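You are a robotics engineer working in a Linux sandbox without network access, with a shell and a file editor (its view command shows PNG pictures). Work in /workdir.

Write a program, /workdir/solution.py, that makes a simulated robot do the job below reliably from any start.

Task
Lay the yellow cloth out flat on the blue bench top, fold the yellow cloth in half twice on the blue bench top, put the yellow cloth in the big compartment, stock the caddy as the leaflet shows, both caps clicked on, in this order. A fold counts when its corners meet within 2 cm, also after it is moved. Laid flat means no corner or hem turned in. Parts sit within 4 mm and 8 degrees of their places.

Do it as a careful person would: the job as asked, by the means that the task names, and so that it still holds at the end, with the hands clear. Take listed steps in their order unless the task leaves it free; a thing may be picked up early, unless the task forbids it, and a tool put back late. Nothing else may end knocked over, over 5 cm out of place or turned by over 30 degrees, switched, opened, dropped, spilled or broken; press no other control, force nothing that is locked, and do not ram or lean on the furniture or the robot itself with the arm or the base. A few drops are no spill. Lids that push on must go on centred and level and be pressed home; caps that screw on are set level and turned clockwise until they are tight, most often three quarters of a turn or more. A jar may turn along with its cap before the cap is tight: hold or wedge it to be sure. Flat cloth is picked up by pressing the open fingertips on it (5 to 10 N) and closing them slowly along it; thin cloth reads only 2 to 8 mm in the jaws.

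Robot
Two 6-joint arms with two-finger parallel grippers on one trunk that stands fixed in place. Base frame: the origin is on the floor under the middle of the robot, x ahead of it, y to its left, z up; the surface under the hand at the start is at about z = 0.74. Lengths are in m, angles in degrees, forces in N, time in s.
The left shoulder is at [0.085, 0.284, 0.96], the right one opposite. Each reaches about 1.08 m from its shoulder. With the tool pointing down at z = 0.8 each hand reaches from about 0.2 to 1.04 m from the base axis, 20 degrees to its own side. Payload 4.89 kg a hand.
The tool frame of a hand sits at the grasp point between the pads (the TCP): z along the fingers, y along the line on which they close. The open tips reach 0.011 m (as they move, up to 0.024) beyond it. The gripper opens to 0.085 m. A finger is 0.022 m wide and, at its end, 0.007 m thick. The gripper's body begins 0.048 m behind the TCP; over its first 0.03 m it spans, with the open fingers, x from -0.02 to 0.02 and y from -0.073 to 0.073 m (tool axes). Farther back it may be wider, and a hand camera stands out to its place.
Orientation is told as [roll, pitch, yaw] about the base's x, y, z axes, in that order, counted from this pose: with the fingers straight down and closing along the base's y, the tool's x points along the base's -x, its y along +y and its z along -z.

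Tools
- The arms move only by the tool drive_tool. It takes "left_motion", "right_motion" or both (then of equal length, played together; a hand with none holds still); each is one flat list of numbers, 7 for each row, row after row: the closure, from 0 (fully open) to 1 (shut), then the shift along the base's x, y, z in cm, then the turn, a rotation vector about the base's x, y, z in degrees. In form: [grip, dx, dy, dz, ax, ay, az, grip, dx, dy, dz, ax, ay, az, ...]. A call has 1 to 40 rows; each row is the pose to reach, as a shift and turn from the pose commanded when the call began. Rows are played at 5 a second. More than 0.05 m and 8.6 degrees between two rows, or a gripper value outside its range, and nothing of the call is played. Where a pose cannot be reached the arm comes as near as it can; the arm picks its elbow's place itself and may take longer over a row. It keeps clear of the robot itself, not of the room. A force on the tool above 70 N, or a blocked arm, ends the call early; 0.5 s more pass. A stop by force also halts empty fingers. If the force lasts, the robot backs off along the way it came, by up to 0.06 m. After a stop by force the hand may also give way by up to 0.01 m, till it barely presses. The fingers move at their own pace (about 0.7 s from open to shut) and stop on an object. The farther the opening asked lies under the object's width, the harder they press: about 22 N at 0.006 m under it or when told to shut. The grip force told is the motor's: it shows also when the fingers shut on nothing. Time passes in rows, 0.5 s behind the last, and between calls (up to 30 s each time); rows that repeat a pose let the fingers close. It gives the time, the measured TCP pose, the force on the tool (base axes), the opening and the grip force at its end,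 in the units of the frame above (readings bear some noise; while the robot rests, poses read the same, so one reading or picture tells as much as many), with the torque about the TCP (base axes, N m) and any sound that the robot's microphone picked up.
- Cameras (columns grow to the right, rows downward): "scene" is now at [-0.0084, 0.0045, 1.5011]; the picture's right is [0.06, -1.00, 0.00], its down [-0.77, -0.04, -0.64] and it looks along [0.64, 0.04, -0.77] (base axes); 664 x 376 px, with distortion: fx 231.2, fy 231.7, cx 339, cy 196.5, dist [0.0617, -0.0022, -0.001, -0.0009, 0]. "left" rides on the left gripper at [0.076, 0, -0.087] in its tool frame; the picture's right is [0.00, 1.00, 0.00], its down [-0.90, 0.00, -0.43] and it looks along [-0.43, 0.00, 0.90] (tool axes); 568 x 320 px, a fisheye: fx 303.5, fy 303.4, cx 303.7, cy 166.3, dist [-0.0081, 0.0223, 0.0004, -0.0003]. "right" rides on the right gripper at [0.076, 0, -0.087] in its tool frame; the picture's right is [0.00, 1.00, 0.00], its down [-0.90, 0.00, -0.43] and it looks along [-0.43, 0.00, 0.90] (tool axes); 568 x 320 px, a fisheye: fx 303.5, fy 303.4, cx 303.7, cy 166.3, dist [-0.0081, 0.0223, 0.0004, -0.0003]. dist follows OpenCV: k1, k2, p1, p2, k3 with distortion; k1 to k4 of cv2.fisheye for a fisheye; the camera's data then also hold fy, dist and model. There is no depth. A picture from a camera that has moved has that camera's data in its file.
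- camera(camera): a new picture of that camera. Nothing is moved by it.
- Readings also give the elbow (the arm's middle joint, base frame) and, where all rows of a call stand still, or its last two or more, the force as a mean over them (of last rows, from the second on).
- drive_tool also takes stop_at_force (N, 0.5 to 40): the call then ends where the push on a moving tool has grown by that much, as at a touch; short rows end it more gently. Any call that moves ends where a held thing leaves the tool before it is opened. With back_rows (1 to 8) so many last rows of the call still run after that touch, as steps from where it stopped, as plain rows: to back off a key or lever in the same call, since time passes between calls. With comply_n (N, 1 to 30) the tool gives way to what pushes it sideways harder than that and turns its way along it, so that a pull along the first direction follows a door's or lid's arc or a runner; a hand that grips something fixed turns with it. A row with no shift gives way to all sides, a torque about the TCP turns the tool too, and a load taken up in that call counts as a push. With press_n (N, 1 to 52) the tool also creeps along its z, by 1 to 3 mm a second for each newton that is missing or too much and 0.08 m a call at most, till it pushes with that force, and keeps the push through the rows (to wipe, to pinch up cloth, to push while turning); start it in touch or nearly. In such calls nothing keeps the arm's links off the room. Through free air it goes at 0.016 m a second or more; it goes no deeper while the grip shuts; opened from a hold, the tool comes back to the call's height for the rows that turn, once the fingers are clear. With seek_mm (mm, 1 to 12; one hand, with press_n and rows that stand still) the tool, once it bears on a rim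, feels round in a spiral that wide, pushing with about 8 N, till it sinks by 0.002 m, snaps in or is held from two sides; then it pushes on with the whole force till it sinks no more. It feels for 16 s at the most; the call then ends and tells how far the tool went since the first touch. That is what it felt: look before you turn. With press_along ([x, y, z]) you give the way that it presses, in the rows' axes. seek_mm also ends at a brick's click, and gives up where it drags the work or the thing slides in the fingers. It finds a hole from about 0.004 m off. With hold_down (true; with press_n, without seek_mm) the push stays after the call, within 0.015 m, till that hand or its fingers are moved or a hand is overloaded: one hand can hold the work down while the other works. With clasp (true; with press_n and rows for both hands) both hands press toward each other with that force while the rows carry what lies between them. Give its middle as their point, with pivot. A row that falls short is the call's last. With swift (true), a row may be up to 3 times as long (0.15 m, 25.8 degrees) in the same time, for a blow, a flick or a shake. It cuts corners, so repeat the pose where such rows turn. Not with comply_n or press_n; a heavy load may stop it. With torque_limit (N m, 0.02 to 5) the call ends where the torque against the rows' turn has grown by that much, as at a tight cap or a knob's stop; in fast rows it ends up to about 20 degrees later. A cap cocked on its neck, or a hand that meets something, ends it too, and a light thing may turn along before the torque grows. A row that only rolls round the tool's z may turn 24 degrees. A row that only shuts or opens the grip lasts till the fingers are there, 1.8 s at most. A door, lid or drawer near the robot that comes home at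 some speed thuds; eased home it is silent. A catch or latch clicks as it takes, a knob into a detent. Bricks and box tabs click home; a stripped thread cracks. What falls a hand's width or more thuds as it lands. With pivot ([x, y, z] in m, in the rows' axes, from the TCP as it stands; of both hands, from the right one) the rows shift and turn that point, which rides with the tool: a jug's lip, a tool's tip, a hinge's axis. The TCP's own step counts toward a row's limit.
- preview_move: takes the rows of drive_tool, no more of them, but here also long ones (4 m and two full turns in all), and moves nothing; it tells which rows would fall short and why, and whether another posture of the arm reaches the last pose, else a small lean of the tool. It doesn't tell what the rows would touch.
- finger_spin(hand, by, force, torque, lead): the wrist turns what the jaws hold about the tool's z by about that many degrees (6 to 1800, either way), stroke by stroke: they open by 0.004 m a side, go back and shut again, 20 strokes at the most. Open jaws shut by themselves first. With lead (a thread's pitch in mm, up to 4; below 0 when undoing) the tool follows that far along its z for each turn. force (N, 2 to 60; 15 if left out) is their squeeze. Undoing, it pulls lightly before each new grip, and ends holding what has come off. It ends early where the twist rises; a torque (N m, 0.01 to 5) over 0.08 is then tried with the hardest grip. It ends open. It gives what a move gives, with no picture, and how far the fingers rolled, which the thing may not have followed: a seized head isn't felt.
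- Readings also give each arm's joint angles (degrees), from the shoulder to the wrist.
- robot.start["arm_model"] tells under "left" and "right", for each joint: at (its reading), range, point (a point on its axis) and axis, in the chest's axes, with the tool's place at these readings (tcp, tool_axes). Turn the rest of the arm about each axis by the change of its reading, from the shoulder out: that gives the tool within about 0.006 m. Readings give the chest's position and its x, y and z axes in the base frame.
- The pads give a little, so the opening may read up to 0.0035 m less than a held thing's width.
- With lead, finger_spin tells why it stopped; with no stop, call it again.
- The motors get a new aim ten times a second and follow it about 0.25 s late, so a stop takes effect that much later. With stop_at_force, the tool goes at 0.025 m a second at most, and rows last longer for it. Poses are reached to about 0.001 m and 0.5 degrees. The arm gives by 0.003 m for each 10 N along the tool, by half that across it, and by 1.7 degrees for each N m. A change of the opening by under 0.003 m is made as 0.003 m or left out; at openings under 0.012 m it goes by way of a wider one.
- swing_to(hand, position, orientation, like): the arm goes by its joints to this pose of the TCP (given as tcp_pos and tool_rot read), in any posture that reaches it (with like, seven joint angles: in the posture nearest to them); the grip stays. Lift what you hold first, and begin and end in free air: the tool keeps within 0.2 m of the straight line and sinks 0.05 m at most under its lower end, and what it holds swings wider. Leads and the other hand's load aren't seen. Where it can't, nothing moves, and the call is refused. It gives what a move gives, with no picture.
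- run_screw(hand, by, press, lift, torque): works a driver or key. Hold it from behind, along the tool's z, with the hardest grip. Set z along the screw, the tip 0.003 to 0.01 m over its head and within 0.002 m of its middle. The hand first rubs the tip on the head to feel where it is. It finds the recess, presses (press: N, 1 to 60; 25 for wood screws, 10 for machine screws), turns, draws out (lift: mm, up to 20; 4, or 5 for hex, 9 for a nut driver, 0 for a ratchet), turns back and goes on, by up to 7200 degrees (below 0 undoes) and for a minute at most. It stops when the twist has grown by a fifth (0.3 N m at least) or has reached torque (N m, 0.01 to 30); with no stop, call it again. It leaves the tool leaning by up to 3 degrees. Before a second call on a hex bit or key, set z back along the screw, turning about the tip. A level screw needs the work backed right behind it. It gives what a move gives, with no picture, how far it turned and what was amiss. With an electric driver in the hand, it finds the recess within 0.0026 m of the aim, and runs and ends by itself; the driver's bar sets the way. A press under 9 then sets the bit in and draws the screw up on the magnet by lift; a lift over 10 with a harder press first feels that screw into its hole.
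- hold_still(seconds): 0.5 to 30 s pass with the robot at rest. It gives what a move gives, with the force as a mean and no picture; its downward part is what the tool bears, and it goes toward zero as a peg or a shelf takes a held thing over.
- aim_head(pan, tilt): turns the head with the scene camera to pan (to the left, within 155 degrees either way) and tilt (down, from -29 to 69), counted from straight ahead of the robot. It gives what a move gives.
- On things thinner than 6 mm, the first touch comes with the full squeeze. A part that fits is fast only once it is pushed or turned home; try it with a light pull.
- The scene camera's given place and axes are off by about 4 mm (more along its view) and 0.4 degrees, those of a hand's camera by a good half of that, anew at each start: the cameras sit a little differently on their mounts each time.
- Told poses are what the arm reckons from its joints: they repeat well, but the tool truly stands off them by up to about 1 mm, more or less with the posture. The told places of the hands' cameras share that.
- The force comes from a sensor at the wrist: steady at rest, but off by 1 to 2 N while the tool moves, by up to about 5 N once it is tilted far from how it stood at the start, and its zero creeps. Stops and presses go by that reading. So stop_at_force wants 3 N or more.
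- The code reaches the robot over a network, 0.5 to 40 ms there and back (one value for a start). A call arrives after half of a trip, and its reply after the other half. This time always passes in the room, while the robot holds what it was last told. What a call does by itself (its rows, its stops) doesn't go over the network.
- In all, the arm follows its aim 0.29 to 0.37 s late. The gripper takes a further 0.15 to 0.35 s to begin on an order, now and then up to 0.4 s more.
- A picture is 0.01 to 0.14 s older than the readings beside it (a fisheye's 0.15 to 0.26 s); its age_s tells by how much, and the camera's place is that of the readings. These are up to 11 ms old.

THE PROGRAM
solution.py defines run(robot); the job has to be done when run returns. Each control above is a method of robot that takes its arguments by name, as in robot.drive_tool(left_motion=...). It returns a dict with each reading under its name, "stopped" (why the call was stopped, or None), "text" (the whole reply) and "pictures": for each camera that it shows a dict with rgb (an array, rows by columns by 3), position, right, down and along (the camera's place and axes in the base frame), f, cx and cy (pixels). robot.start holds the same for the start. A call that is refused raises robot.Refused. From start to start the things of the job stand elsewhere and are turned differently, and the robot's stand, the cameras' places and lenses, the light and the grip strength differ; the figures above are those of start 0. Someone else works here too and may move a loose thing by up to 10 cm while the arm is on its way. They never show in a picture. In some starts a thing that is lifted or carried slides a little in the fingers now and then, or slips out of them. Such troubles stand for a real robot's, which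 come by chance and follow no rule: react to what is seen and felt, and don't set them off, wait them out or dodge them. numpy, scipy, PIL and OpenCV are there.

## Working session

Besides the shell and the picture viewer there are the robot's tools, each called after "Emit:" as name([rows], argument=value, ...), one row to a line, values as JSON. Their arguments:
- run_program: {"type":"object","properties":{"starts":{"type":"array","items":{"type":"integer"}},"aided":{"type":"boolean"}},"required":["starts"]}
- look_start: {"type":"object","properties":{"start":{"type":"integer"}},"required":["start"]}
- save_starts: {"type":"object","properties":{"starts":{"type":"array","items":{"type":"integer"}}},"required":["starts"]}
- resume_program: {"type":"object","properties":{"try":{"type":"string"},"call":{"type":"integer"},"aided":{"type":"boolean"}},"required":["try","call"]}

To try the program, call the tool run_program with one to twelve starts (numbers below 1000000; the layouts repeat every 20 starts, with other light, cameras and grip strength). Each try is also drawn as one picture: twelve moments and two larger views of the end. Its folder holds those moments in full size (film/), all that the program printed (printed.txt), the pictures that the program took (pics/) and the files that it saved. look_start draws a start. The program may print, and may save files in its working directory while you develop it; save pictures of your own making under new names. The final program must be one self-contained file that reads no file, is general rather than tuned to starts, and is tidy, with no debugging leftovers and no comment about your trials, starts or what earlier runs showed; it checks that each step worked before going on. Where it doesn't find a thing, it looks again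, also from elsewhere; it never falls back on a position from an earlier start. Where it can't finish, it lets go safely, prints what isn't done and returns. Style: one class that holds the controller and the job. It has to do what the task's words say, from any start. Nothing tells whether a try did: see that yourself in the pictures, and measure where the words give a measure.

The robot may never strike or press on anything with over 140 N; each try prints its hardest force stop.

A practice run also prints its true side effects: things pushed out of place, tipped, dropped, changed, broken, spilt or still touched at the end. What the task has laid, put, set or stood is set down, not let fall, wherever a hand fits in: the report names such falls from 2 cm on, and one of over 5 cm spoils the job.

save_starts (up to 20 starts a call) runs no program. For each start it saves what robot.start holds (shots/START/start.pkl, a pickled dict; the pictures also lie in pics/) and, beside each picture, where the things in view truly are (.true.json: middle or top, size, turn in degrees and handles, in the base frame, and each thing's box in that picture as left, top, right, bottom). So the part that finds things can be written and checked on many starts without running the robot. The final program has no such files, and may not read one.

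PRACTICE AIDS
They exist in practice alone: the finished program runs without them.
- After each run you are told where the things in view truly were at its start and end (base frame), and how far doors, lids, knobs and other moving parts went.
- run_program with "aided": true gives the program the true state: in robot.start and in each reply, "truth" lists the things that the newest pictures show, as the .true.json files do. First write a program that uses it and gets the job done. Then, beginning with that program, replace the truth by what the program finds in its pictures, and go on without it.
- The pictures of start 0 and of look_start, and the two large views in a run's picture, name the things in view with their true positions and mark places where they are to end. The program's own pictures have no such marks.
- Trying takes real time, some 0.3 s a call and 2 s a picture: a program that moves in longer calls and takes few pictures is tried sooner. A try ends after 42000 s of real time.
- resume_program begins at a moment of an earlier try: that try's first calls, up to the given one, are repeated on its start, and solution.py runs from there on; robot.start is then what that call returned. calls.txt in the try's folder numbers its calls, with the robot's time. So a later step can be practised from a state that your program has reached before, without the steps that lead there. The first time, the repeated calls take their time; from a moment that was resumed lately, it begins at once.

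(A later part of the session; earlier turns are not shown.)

Emit:
run_program(starts=[1005,1007,1008,1013,1011,1010,1025,1027,1028,1026,1029,1030], aided=true)

```text
start 1005: the program ran to its end; ended at 563 s after 260 calls; force stops 0; side effects: none; picture: runs/090_start1005/film.png
truly, at the start (base frame, m): yellow cloth middle [0.621, -0.146, 0.76], its own corners [[0.523, -0.205, 0.741], [0.627, -0.16, 0.741], [0.678, -0.029, 0.741], [0.611, -0.205, 0.743]], 24% lying open; blue bench top top [0.83, 0.32, 0.74], turned -90.0 degrees; big compartment top [0.712, 0.312, 0.748], turned -94.0 degrees; cleaning caddy middle [0.708, 0.254, 0.756], turned -94.0 degrees; spray bottle middle [0.532, 0.358, 0.794], turned -90.0 degrees; dust puffer middle [0.532, 0.297, 0.8], turned -90.0 degrees; gel pot middle [0.534, 0.109, 0.766], turned -90.0 degrees; key brush middle [0.498, 0.45, 0.781], turned -171.0 degrees; swab tube middle [0.541, 0.164, 0.783], turned 41.0 degrees; spray cap middle [0.531, 0.405, 0.756], turned -90.0 degrees; swab tube cap middle [0.458, 0.2, 0.748], turned 14.0 degrees; stock tray middle [0.533, 0.255, 0.746], turned -90.0 degrees
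truly, at the end (base frame, m): yellow cloth middle [0.607, -0.172, 0.742], its own corners [[0.45, -0.308, 0.748], [0.728, -0.303, 0.741], [0.764, -0.036, 0.746], [0.486, -0.027, 0.741]], 97% lying open; big compartment top [0.712, 0.312, 0.748], turned -94.0 degrees; cleaning caddy middle [0.708, 0.254, 0.756], turned -94.0 degrees; spray bottle middle [0.532, 0.358, 0.794], turned -90.0 degrees; dust puffer middle [0.532, 0.297, 0.8], turned -90.0 degrees; gel pot middle [0.534, 0.109, 0.766], turned -90.0 degrees; swab tube middle [0.541, 0.164, 0.783], turned 41.0 degrees; spray cap middle [0.531, 0.405, 0.756], turned -90.0 degrees; swab tube cap middle [0.458, 0.2, 0.748], turned 14.0 degrees; stock tray middle [0.533, 0.255, 0.746], turned -90.0 degrees
 long')
                              ^^^^^^^^^^^^^^^^^^^^^^^^^^^^^
SystemError: too long

start 1007: the program ran to its end; ended at 557 s after 254 calls; force stops 0; side effects: none; picture: runs/090_start1007/film.png
truly, at the start (base frame, m): yellow cloth middle [0.619, -0.31, 0.76], its own corners [[0.517, -0.328, 0.741], [0.61, -0.303, 0.741], [0.72, -0.212, 0.741], [0.568, -0.352, 0.767]], 19% lying open; blue bench top top [0.78, 0.17, 0.74], turned -90.0 degrees; big compartment top [0.639, 0.164, 0.748], turned -86.0 degrees; cleaning caddy middle [0.644, 0.105, 0.756], turned -86.0 degrees; spray bottle middle [0.404, 0.121, 0.79], turned -128.0 degrees; dust puffer middle [0.468, 0.142, 0.8], turned -90.0 degrees; gel pot middle [0.468, -0.046, 0.766], turned -90.0 degrees; key brush middle [0.474, 0.072, 0.785], turned 29.0 degrees; swab tube middle [0.455, 0.195, 0.783], turned -55.0 degrees; spray cap middle [0.425, 0.293, 0.752], turned 72.0 degrees; swab tube cap middle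 [0.468, 0.007, 0.752], turned -90.0 degrees; stock tray middle [0.468, 0.1, 0.746], turned -90.0 degrees; caddy leaflet middle [0.906, 0.078, 0.873], turned -85.0 degrees
truly, at the end (base frame, m): yellow cloth middle [0.557, -0.443, 0.758], its own corners [[0.716, -0.484, 0.742], [0.48, -0.499, 0.743], [0.467, -0.437, 0.749], [0.55, -0.445, 0.741]], 25% lying open; blue bench top top [0.78, 0.17, 0.74], turned -90.0 degrees; big compartment top [0.639, 0.164, 0.748], turned -86.0 degrees; cleaning caddy middle [0.644, 0.105, 0.756], turned -86.0 degrees; spray bottle middle [0.404, 0.121, 0.79], turned -128.0 degrees; dust puffer middle [0.468, 0.142, 0.8], turned -90.0 degrees; gel pot middle [0.468, -0.046, 0.766], turned -90.0 degrees; key brush middle [0.474, 0.072, 0.785], turned 29.0 degrees; swab tube middle [0.455, 0.195, 0.783], turned -55.0 degrees; spray cap middle [0.425, 0.293, 0.752], turned 72.0 degrees; swab tube cap middle [0.468, 0.007, 0.752], turned -90.0 degrees; caddy leaflet middle [0.906, 0.078, 0.873], turned -85.0 degrees; stock tray middle [0.468, 0.1, 0.746], turned -90.0 degrees
 long')
                              ^^^^^^^^^^^^^^^^^^^^^^^^^^^^^
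SystemError: too long

start 1008: the program ran to its end; ended at 647 s after 299 calls; force stops 0; side effects: none; picture: runs/090_start1008/film.png
truly, at the start (base frame, m): yellow cloth middle [0.631, -0.196, 0.758], its own corners [[0.513, -0.215, 0.741], [0.633, -0.214, 0.741], [0.679, -0.105, 0.747], [0.627, -0.276, 0.741]], 25% lying open; blue bench top top [0.78, 0.17, 0.74], turned -90.0 degrees; big compartment top [0.658, 0.175, 0.748], turned -92.0 degrees; cleaning caddy middle [0.656, 0.116, 0.756], turned -92.0 degrees; spray bottle middle [0.406, 0.23, 0.79], turned -16.0 degrees; dust puffer middle [0.468, 0.142, 0.8], turned -90.0 degrees; gel pot middle [0.468, -0.046, 0.766], turned -90.0 degrees; key brush middle [0.468, 0.09, 0.785], turned -90.0 degrees; swab tube middle [0.457, 0.038, 0.783], turned 77.0 degrees; spray cap middle [0.474, 0.292, 0.752], turned 72.0 degrees; swab tube cap middle [0.41, 0.026, 0.748], turned -4.0 degrees; stock tray middle [0.468, 0.1, 0.746], turned -90.0 degrees; caddy leaflet middle [0.943, 0.142, 0.873], turned -94.0 degrees
truly, at the end (base frame, m): yellow cloth middle [0.552, -0.318, 0.742], its own corners [[0.7, -0.459, 0.741], [0.403, -0.462, 0.741], [0.43, -0.171, 0.741], [0.696, -0.172, 0.741]], 94% lying open; big compartment top [0.658, 0.175, 0.748], turned -92.0 degrees; cleaning caddy middle [0.656, 0.116, 0.756], turned -92.0 degrees; dust puffer middle [0.468, 0.142, 0.8], turned -90.0 degrees; gel pot middle [0.468, -0.046, 0.766], turned -90.0 degrees; key brush middle [0.468, 0.09, 0.785], turned -90.0 degrees; swab tube middle [0.457, 0.038, 0.783], turned 77.0 degrees; swab tube cap middle [0.41, 0.026, 0.748], turned -4.0 degrees; stock tray middle [0.468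, 0.1, 0.746], turned -90.0 degrees
 long')
                              ^^^^^^^^^^^^^^^^^^^^^^^^^^^^^
SystemError: too long

start 1013: the program ran to its end; ended at 491 s after 234 calls; force stops 0; side effects: none; picture: runs/090_start1013/film.png
truly, at the start (base frame, m): yellow cloth middle [0.664, -0.112, 0.761], its own corners [[0.556, -0.128, 0.741], [0.665, -0.117, 0.741], [0.717, -0.023, 0.758], [0.618, -0.138, 0.777]], 21% lying open; blue bench top top [0.78, 0.32, 0.74], turned -90.0 degrees; big compartment top [0.649, 0.317, 0.748], turned -93.0 degrees; cleaning caddy middle [0.646, 0.258, 0.756], turned -93.0 degrees; spray bottle middle [0.471, 0.367, 0.794], turned -89.0 degrees; dust puffer middle [0.472, 0.306, 0.8], turned -89.0 degrees; gel pot middle [0.474, 0.118, 0.766], turned -89.0 degrees; key brush middle [0.472, 0.254, 0.785], turned -89.0 degrees; swab tube middle [0.473, 0.212, 0.783], turned -89.0 degrees; spray cap middle [0.41, 0.409, 0.752], turned -27.0 degrees; swab tube cap middle [0.524, 0.057, 0.748], turned -37.0 degrees; stock tray middle [0.472, 0.264, 0.746], turned -89.0 degrees; caddy leaflet middle [0.895, 0.347, 0.873], turned -85.0 degrees
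truly, at the end (base frame, m): yellow cloth middle [0.445, -0.235, 0.742], its own corners [[0.406, -0.395, 0.749], [0.351, -0.105, 0.751], [0.351, -0.1, 0.741], [0.405, -0.389, 0.749]], 51% lying open; blue bench top top [0.78, 0.32, 0.74], turned -90.0 degrees; big compartment top [0.649, 0.317, 0.748], turned -93.0 degrees; cleaning caddy middle [0.646, 0.258, 0.756], turned -93.0 degrees; spray bottle middle [0.471, 0.367, 0.794], turned -89.0 degrees; dust puffer middle [0.472, 0.306, 0.8], turned -89.0 degrees; gel pot middle [0.474, 0.118, 0.766], turned -89.0 degrees; key brush middle [0.472, 0.254, 0.785], turned -89.0 degrees; swab tube middle [0.473, 0.212, 0.783], turned -89.0 degrees; spray cap middle [0.41, 0.409, 0.752], turned -27.0 degrees; swab tube cap middle [0.524, 0.057, 0.748], turned -37.0 degrees; stock tray middle [0.472, 0.264, 0.746], turned -89.0 degrees

start 1011: the program ran to its end; ended at 611 s after 296 calls; force stops 0; side effects: none; picture: runs/090_start1011/film.png
truly, at the start (base frame, m): yellow cloth middle [0.639, -0.174, 0.759], its own corners [[0.544, -0.226, 0.741], [0.643, -0.189, 0.741], [0.718, -0.05, 0.741], [0.657, -0.254, 0.741]], 28% lying open; blue bench top top [0.73, 0.22, 0.74], turned -90.0 degrees; big compartment top [0.604, 0.211, 0.748], turned -94.0 degrees; cleaning caddy middle [0.599, 0.152, 0.756], turned -94.0 degrees; spray bottle middle [0.395, 0.265, 0.794], turned -80.0 degrees; dust puffer middle [0.418, 0.192, 0.8], turned -90.0 degrees; gel pot middle [0.419, 0.017, 0.766], turned -169.0 degrees; key brush middle [0.413, 0.13, 0.785], turned -49.0 degrees; swab tube middle [0.361, 0.049, 0.779], turned -46.0 degrees; spray cap middle [0.361, 0.199, 0.752], turned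 162.0 degrees; swab tube cap middle [0.361, -0.003, 0.748], turned -14.0 degrees; caddy leaflet middle [0.85, 0.16, 0.873], turned -84.0 degrees; stock tray middle [0.418, 0.15, 0.746], turned -90.0 degrees
truly, at the end (base frame, m): yellow cloth middle [0.497, -0.276, 0.742], its own corners [[0.368, -0.133, 0.741], [0.638, -0.123, 0.741], [0.646, -0.421, 0.745], [0.352, -0.417, 0.741]], 97% lying open; big compartment top [0.604, 0.211, 0.748], turned -94.0 degrees; cleaning caddy middle [0.599, 0.152, 0.756], turned -94.0 degrees; spray bottle middle [0.395, 0.265, 0.794], turned -80.0 degrees; dust puffer middle [0.418, 0.192, 0.8], turned -90.0 degrees; gel pot middle [0.419, 0.017, 0.766], turned -169.0 degrees; key brush middle [0.413, 0.13, 0.785], turned -49.0 degrees; swab tube middle [0.361, 0.049, 0.779], turned -46.0 degrees; spray cap middle [0.361, 0.199, 0.752], turned 162.0 degrees; swab tube cap middle [0.361, -0.003, 0.748], turned -14.0 degrees; stock tray middle [0.418, 0.15, 0.746], turned -90.0 degrees
 long')
                              ^^^^^^^^^^^^^^^^^^^^^^^^^^^^^
SystemError: too long

start 1010: the program ran to its end; ended at 606 s after 278 calls; force stops 1, the hardest at 83 N; side effects: none; picture: runs/090_start1010/film.png
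truly, at the start (base frame, m): yellow cloth middle [0.558, -0.147, 0.759], its own corners [[0.452, -0.205, 0.741], [0.56, -0.164, 0.741], [0.634, -0.028, 0.741], [0.569, -0.214, 0.741]], 26% lying open; blue bench top top [0.68, 0.27, 0.74], turned -90.0 degrees; big compartment top [0.545, 0.257, 0.748], turned -85.0 degrees; cleaning caddy middle [0.55, 0.198, 0.756], turned -85.0 degrees; spray bottle middle [0.368, 0.303, 0.794], turned -90.0 degrees; dust puffer middle [0.368, 0.242, 0.8], turned -90.0 degrees; gel pot middle [0.368, 0.054, 0.766], turned -90.0 degrees; key brush middle [0.368, 0.19, 0.785], turned -90.0 degrees; swab tube middle [0.368, 0.148, 0.783], turned -90.0 degrees; spray cap middle [0.412, 0.392, 0.752], turned 89.0 degrees; swab tube cap middle [0.301, 0.124, 0.748], turned -27.0 degrees; caddy leaflet middle [0.807, 0.306, 0.873], turned -97.0 degrees; stock tray middle [0.368, 0.2, 0.746], turned -90.0 degrees
truly, at the end (base frame, m): yellow cloth middle [0.454, -0.214, 0.742], its own corners [[0.323, -0.357, 0.741], [0.308, -0.066, 0.741], [0.602, -0.075, 0.752], [0.565, -0.314, 0.741]], 93% lying open; big compartment top [0.545, 0.257, 0.748], turned -85.0 degrees; cleaning caddy middle [0.55, 0.198, 0.756], turned -85.0 degrees; spray bottle middle [0.368, 0.303, 0.794], turned -90.0 degrees; dust puffer middle [0.368, 0.242, 0.8], turned -90.0 degrees; gel pot middle [0.368, 0.054, 0.766], turned -90.0 degrees; key brush middle [0.368, 0.19, 0.785], turned -90.0 degrees; swab tube middle [0.368, 0.148, 0.783], turned -90.0 degrees; spray cap middle [0.412, 0.392, 0.752], turned 89.0 degrees; swab tube cap middle [0.301, 0.124, 0.748], turned -27.0 degrees; stock tray middle [0.368, 0.2, 0.746], turned -90.0 degrees
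 long')
                              ^^^^^^^^^^^^^^^^^^^^^^^^^^^^^
SystemError: too long

start 1025: the program ran to its end; ended at 554 s after 245 calls; force stops 0; side effects: none; picture: runs/090_start1025/film.png
truly, at the start (base frame, m): yellow cloth middle [0.621, -0.146, 0.76], its own corners [[0.523, -0.205, 0.741], [0.627, -0.16, 0.741], [0.678, -0.029, 0.741], [0.611, -0.205, 0.743]], 24% lying open; blue bench top top [0.83, 0.32, 0.74], turned -90.0 degrees; big compartment top [0.712, 0.312, 0.748], turned -94.0 degrees; cleaning caddy middle [0.708, 0.254, 0.756], turned -94.0 degrees; spray bottle middle [0.532, 0.358, 0.794], turned -90.0 degrees; dust puffer middle [0.532, 0.297, 0.8], turned -90.0 degrees; gel pot middle [0.534, 0.109, 0.766], turned -90.0 degrees; key brush middle [0.498, 0.45, 0.781], turned -171.0 degrees; swab tube middle [0.541, 0.164, 0.783], turned 41.0 degrees; spray cap middle [0.531, 0.405, 0.756], turned -90.0 degrees; swab tube cap middle [0.458, 0.2, 0.748], turned 14.0 degrees; stock tray middle [0.533, 0.255, 0.746], turned -90.0 degrees
truly, at the end (base frame, m): yellow cloth middle [0.659, -0.156, 0.742], its own corners [[0.517, -0.007, 0.741], [0.51, -0.296, 0.741], [0.802, -0.306, 0.744], [0.808, -0.014, 0.748]], 97% lying open; blue bench top top [0.83, 0.32, 0.74], turned -90.0 degrees; cleaning caddy middle [0.708, 0.254, 0.756], turned -94.0 degrees; spray bottle middle [0.532, 0.358, 0.794], turned -90.0 degrees; dust puffer middle [0.532, 0.297, 0.8], turned -90.0 degrees; gel pot middle [0.534, 0.109, 0.766], turned -90.0 degrees; key brush middle [0.498, 0.45, 0.781], turned -171.0 degrees; swab tube middle [0.541, 0.164, 0.783], turned 41.0 degrees; spray cap middle [0.531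, 0.405, 0.756], turned -90.0 degrees; swab tube cap middle [0.458, 0.2, 0.748], turned 14.0 degrees; stock tray middle [0.533, 0.255, 0.746], turned -90.0 degrees; caddy leaflet middle [0.969, 0.332, 0.873], turned -90.0 degrees
 long')
                              ^^^^^^^^^^^^^^^^^^^^^^^^^^^^^
SystemError: too long

start 1027: the program ran to its end; ended at 623 s after 304 calls; force stops 0; side effects: none; picture: runs/090_start1027/film.png
truly, at the start (base frame, m): yellow cloth middle [0.619, -0.31, 0.76], its own corners [[0.517, -0.328, 0.741], [0.61, -0.303, 0.741], [0.72, -0.212, 0.741], [0.568, -0.352, 0.767]], 19% lying open; blue bench top top [0.78, 0.17, 0.74], turned -90.0 degrees; big compartment top [0.639, 0.164, 0.748], turned -86.0 degrees; cleaning caddy middle [0.644, 0.105, 0.756], turned -86.0 degrees; spray bottle middle [0.404, 0.121, 0.79], turned -128.0 degrees; dust puffer middle [0.468, 0.142, 0.8], turned -90.0 degrees; gel pot middle [0.468, -0.046, 0.766], turned -90.0 degrees; key brush middle [0.474, 0.072, 0.785], turned 29.0 degrees; swab tube middle [0.455, 0.195, 0.783], turned -55.0 degrees; spray cap middle [0.425, 0.293, 0.752], turned 72.0 degrees; swab tube cap middle [0.468, 0.007, 0.752], turned -90.0 degrees; stock tray middle [0.468, 0.1, 0.746], turned -90.0 degrees; caddy leaflet middle [0.906, 0.078, 0.873], turned -85.0 degrees
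truly, at the end (base frame, m): yellow cloth middle [0.551, -0.292, 0.742], its own corners [[0.404, -0.439, 0.746], [0.423, -0.19, 0.741], [0.697, -0.174, 0.741], [0.7, -0.43, 0.752]], 92% lying open; big compartment top [0.639, 0.164, 0.748], turned -86.0 degrees; cleaning caddy middle [0.644, 0.105, 0.756], turned -86.0 degrees; spray bottle middle [0.404, 0.121, 0.79], turned -128.0 degrees; dust puffer middle [0.468, 0.142, 0.8], turned -90.0 degrees; gel pot middle [0.468, -0.046, 0.766], turned -90.0 degrees; key brush middle [0.474, 0.072, 0.785], turned 29.0 degrees; swab tube cap middle [0.468, 0.007, 0.752], turned -90.0 degrees; stock tray middle [0.468, 0.1, 0.746], turned -90.0 degrees
 long')
                              ^^^^^^^^^^^^^^^^^^^^^^^^^^^^^
SystemError: too long

start 1028: the program ran to its end; ended at 346 s after 166 calls; force stops 0; side effects: none; picture: runs/090_start1028/film.png
truly, at the start (base frame, m): yellow cloth middle [0.631, -0.196, 0.758], its own corners [[0.513, -0.215, 0.741], [0.633, -0.214, 0.741], [0.679, -0.105, 0.747], [0.627, -0.276, 0.741]], 25% lying open; blue bench top top [0.78, 0.17, 0.74], turned -90.0 degrees; big compartment top [0.658, 0.175, 0.748], turned -92.0 degrees; cleaning caddy middle [0.656, 0.116, 0.756], turned -92.0 degrees; spray bottle middle [0.406, 0.23, 0.79], turned -16.0 degrees; dust puffer middle [0.468, 0.142, 0.8], turned -90.0 degrees; gel pot middle [0.468, -0.046, 0.766], turned -90.0 degrees; key brush middle [0.468, 0.09, 0.785], turned -90.0 degrees; swab tube middle [0.457, 0.038, 0.783], turned 77.0 degrees; spray cap middle [0.474, 0.292, 0.752], turned 72.0 degrees; swab tube cap middle [0.41, 0.026, 0.748], turned -4.0 degrees; stock tray middle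 [0.468, 0.1, 0.746], turned -90.0 degrees; caddy leaflet middle [0.943, 0.142, 0.873], turned -94.0 degrees
truly, at the end (base frame, m): yellow cloth middle [0.446, -0.334, 0.742], its own corners [[0.406, -0.494, 0.744], [0.354, -0.2, 0.732], [0.355, -0.2, 0.734], [0.403, -0.489, 0.745]], 52% lying open; blue bench top top [0.78, 0.17, 0.74], turned -90.0 degrees; big compartment top [0.658, 0.175, 0.748], turned -92.0 degrees; cleaning caddy middle [0.656, 0.116, 0.756], turned -92.0 degrees; spray bottle middle [0.406, 0.23, 0.79], turned -16.0 degrees; dust puffer middle [0.468, 0.142, 0.8], turned -90.0 degrees; gel pot middle [0.468, -0.046, 0.766], turned -90.0 degrees; key brush middle [0.468, 0.09, 0.785], turned -90.0 degrees; swab tube middle [0.457, 0.038, 0.783], turned 77.0 degrees; spray cap middle [0.474, 0.292, 0.752], turned 72.0 degrees; swab tube cap middle [0.41, 0.026, 0.748], turned -4.0 degrees; stock tray middle [0.468, 0.1, 0.746], turned -90.0 degrees

start 1026: the program ran to its end; ended at 478 s after 235 calls; force stops 0; side effects: none; picture: runs/090_start1026/film.png
truly, at the start (base frame, m): yellow cloth middle [0.535, -0.118, 0.761], its own corners [[0.434, -0.134, 0.741], [0.541, -0.131, 0.741], [0.609, -0.034, 0.765], [0.488, -0.17, 0.741]], 21% lying open; blue bench top top [0.73, 0.27, 0.74], turned -90.0 degrees; big compartment top [0.622, 0.241, 0.748], turned -99.0 degrees; cleaning caddy middle [0.613, 0.183, 0.756], turned -99.0 degrees; spray bottle middle [0.439, 0.3, 0.794], turned -107.0 degrees; dust puffer middle [0.418, 0.242, 0.8], turned -90.0 degrees; gel pot middle [0.418, 0.054, 0.766], turned -90.0 degrees; key brush middle [0.36, 0.118, 0.781], turned 38.0 degrees; swab tube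 middle [0.418, 0.148, 0.783], turned -90.0 degrees; spray cap middle [0.418, 0.35, 0.756], turned -90.0 degrees; swab tube cap middle [0.418, 0.107, 0.752], turned -90.0 degrees; stock tray middle [0.418, 0.2, 0.746], turned -90.0 degrees; caddy leaflet middle [0.886, 0.183, 0.873], turned -82.0 degrees
truly, at the end (base frame, m): yellow cloth middle [0.395, -0.236, 0.742], its own corners [[0.356, -0.397, 0.741], [0.355, -0.389, 0.741], [0.314, -0.099, 0.721], [0.309, -0.109, 0.724]], 51% lying open; blue bench top top [0.73, 0.27, 0.74], turned -90.0 degrees; big compartment top [0.622, 0.241, 0.748], turned -99.0 degrees; cleaning caddy middle [0.613, 0.183, 0.756], turned -99.0 degrees; spray bottle middle [0.439, 0.3, 0.794], turned -107.0 degrees; dust puffer middle [0.418, 0.242, 0.8], turned -90.0 degrees; gel pot middle [0.418, 0.054, 0.766], turned -90.0 degrees; key brush middle [0.36, 0.118, 0.781], turned 38.0 degrees; swab tube middle [0.418, 0.148, 0.783], turned -90.0 degrees; spray cap middle [0.418, 0.35, 0.756], turned -90.0 degrees; swab tube cap middle [0.418, 0.107, 0.752], turned -90.0 degrees; stock tray middle [0.418, 0.2, 0.746], turned -90.0 degrees

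start 1029: the program ran to its end; ended at 367 s after 177 calls; force stops 0; side effects: none; picture: runs/090_start1029/film.png
truly, at the start (base frame, m): yellow cloth middle [0.649, -0.271, 0.76], its own corners [[0.552, -0.319, 0.741], [0.653, -0.288, 0.741], [0.723, -0.155, 0.742], [0.653, -0.343, 0.741]], 26% lying open; blue bench top top [0.78, 0.17, 0.74], turned -90.0 degrees; big compartment top [0.657, 0.171, 0.748], turned -86.0 degrees; cleaning caddy middle [0.661, 0.112, 0.756], turned -86.0 degrees; spray bottle middle [0.468, 0.203, 0.794], turned -90.0 degrees; dust puffer middle [0.468, 0.142, 0.8], turned -90.0 degrees; gel pot middle [0.484, 0.011, 0.766], turned 110.0 degrees; key brush middle [0.484, -0.053, 0.785], turned -100.0 degrees; swab tube middle [0.402, 0.056, 0.779], turned -36.0 degrees; spray cap middle [0.468, 0.25, 0.756], turned -90.0 degrees; swab tube cap middle [0.41, 0.173, 0.748], turned 110.0 degrees; stock tray middle [0.468, 0.1, 0.746], turned -90.0 degrees; caddy leaflet middle [0.928, 0.123, 0.873], turned -93.0 degrees
truly, at the end (base frame, m): yellow cloth middle [0.444, -0.34, 0.741], its own corners [[0.403, -0.499, 0.743], [0.358, -0.209, 0.726], [0.357, -0.204, 0.722], [0.401, -0.497, 0.743]], 52% lying open; blue bench top top [0.78, 0.17, 0.74], turned -90.0 degrees; big compartment top [0.657, 0.171, 0.748], turned -86.0 degrees; cleaning caddy middle [0.661, 0.112, 0.756], turned -86.0 degrees; spray bottle middle [0.468, 0.203, 0.794], turned -90.0 degrees; dust puffer middle [0.468, 0.142, 0.8], turned -90.0 degrees; gel pot middle [0.484, 0.011, 0.766], turned 110.0 degrees; key brush middle [0.484, -0.053, 0.785], turned -100.0 degrees; swab tube middle [0.402, 0.056, 0.779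], turned -36.0 degrees; spray cap middle [0.468, 0.25, 0.756], turned -90.0 degrees; swab tube cap middle [0.41, 0.173, 0.748], turned 110.0 degrees; stock tray middle [0.468, 0.1, 0.746], turned -90.0 degrees

start 1030: the program ran to its end; ended at 671 s after 337 calls; force stops 0; side effects: none; picture: runs/090_start1030/film.png
truly, at the start (base frame, m): yellow cloth middle [0.558, -0.147, 0.759], its own corners [[0.452, -0.205, 0.741], [0.56, -0.164, 0.741], [0.634, -0.028, 0.741], [0.569, -0.214, 0.741]], 26% lying open; blue bench top top [0.68, 0.27, 0.74], turned -90.0 degrees; big compartment top [0.545, 0.257, 0.748], turned -85.0 degrees; cleaning caddy middle [0.55, 0.198, 0.756], turned -85.0 degrees; spray bottle middle [0.368, 0.303, 0.794], turned -90.0 degrees; dust puffer middle [0.368, 0.242, 0.8], turned -90.0 degrees; gel pot middle [0.368, 0.054, 0.766], turned -90.0 degrees; key brush middle [0.368, 0.19, 0.785], turned -90.0 degrees; swab tube middle [0.368, 0.148, 0.783], turned -90.0 degrees; spray cap middle [0.412, 0.392, 0.752], turned 89.0 degrees; swab tube cap middle [0.301, 0.124, 0.748], turned -27.0 degrees; caddy leaflet middle [0.807, 0.306, 0.873], turned -97.0 degrees; stock tray middle [0.368, 0.2, 0.746], turned -90.0 degrees
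truly, at the end (base frame, m): yellow cloth middle [0.343, -0.236, 0.742], its own corners [[0.303, -0.396, 0.742], [0.308, -0.387, 0.755], [0.249, -0.103, 0.739], [0.254, -0.102, 0.728]], 51% lying open; blue bench top top [0.68, 0.27, 0.74], turned -90.0 degrees; big compartment top [0.545, 0.257, 0.748], turned -85.0 degrees; cleaning caddy middle [0.55, 0.198, 0.756], turned -85.0 degrees; spray bottle middle [0.368, 0.303, 0.794], turned -90.0 degrees; dust puffer middle [0.368, 0.242, 0.8], turned -90.0 degrees; gel pot middle [0.368, 0.054, 0.766], turned -90.0 degrees; key brush middle [0.368, 0.19, 0.785], turned -90.0 degrees; swab tube middle [0.368, 0.148, 0.783], turned -90.0 degrees; spray cap middle [0.412, 0.392, 0.752], turned 89.0 degrees; swab tube cap middle [0.301, 0.124, 0.748], turned -27.0 degrees; stock tray middle [0.368, 0.2, 0.746], turned -90.0 degrees
 long')
                              ^^^^^^^^^^^^^^^^^^^^^^^^^^^^^
SystemError: too long
```

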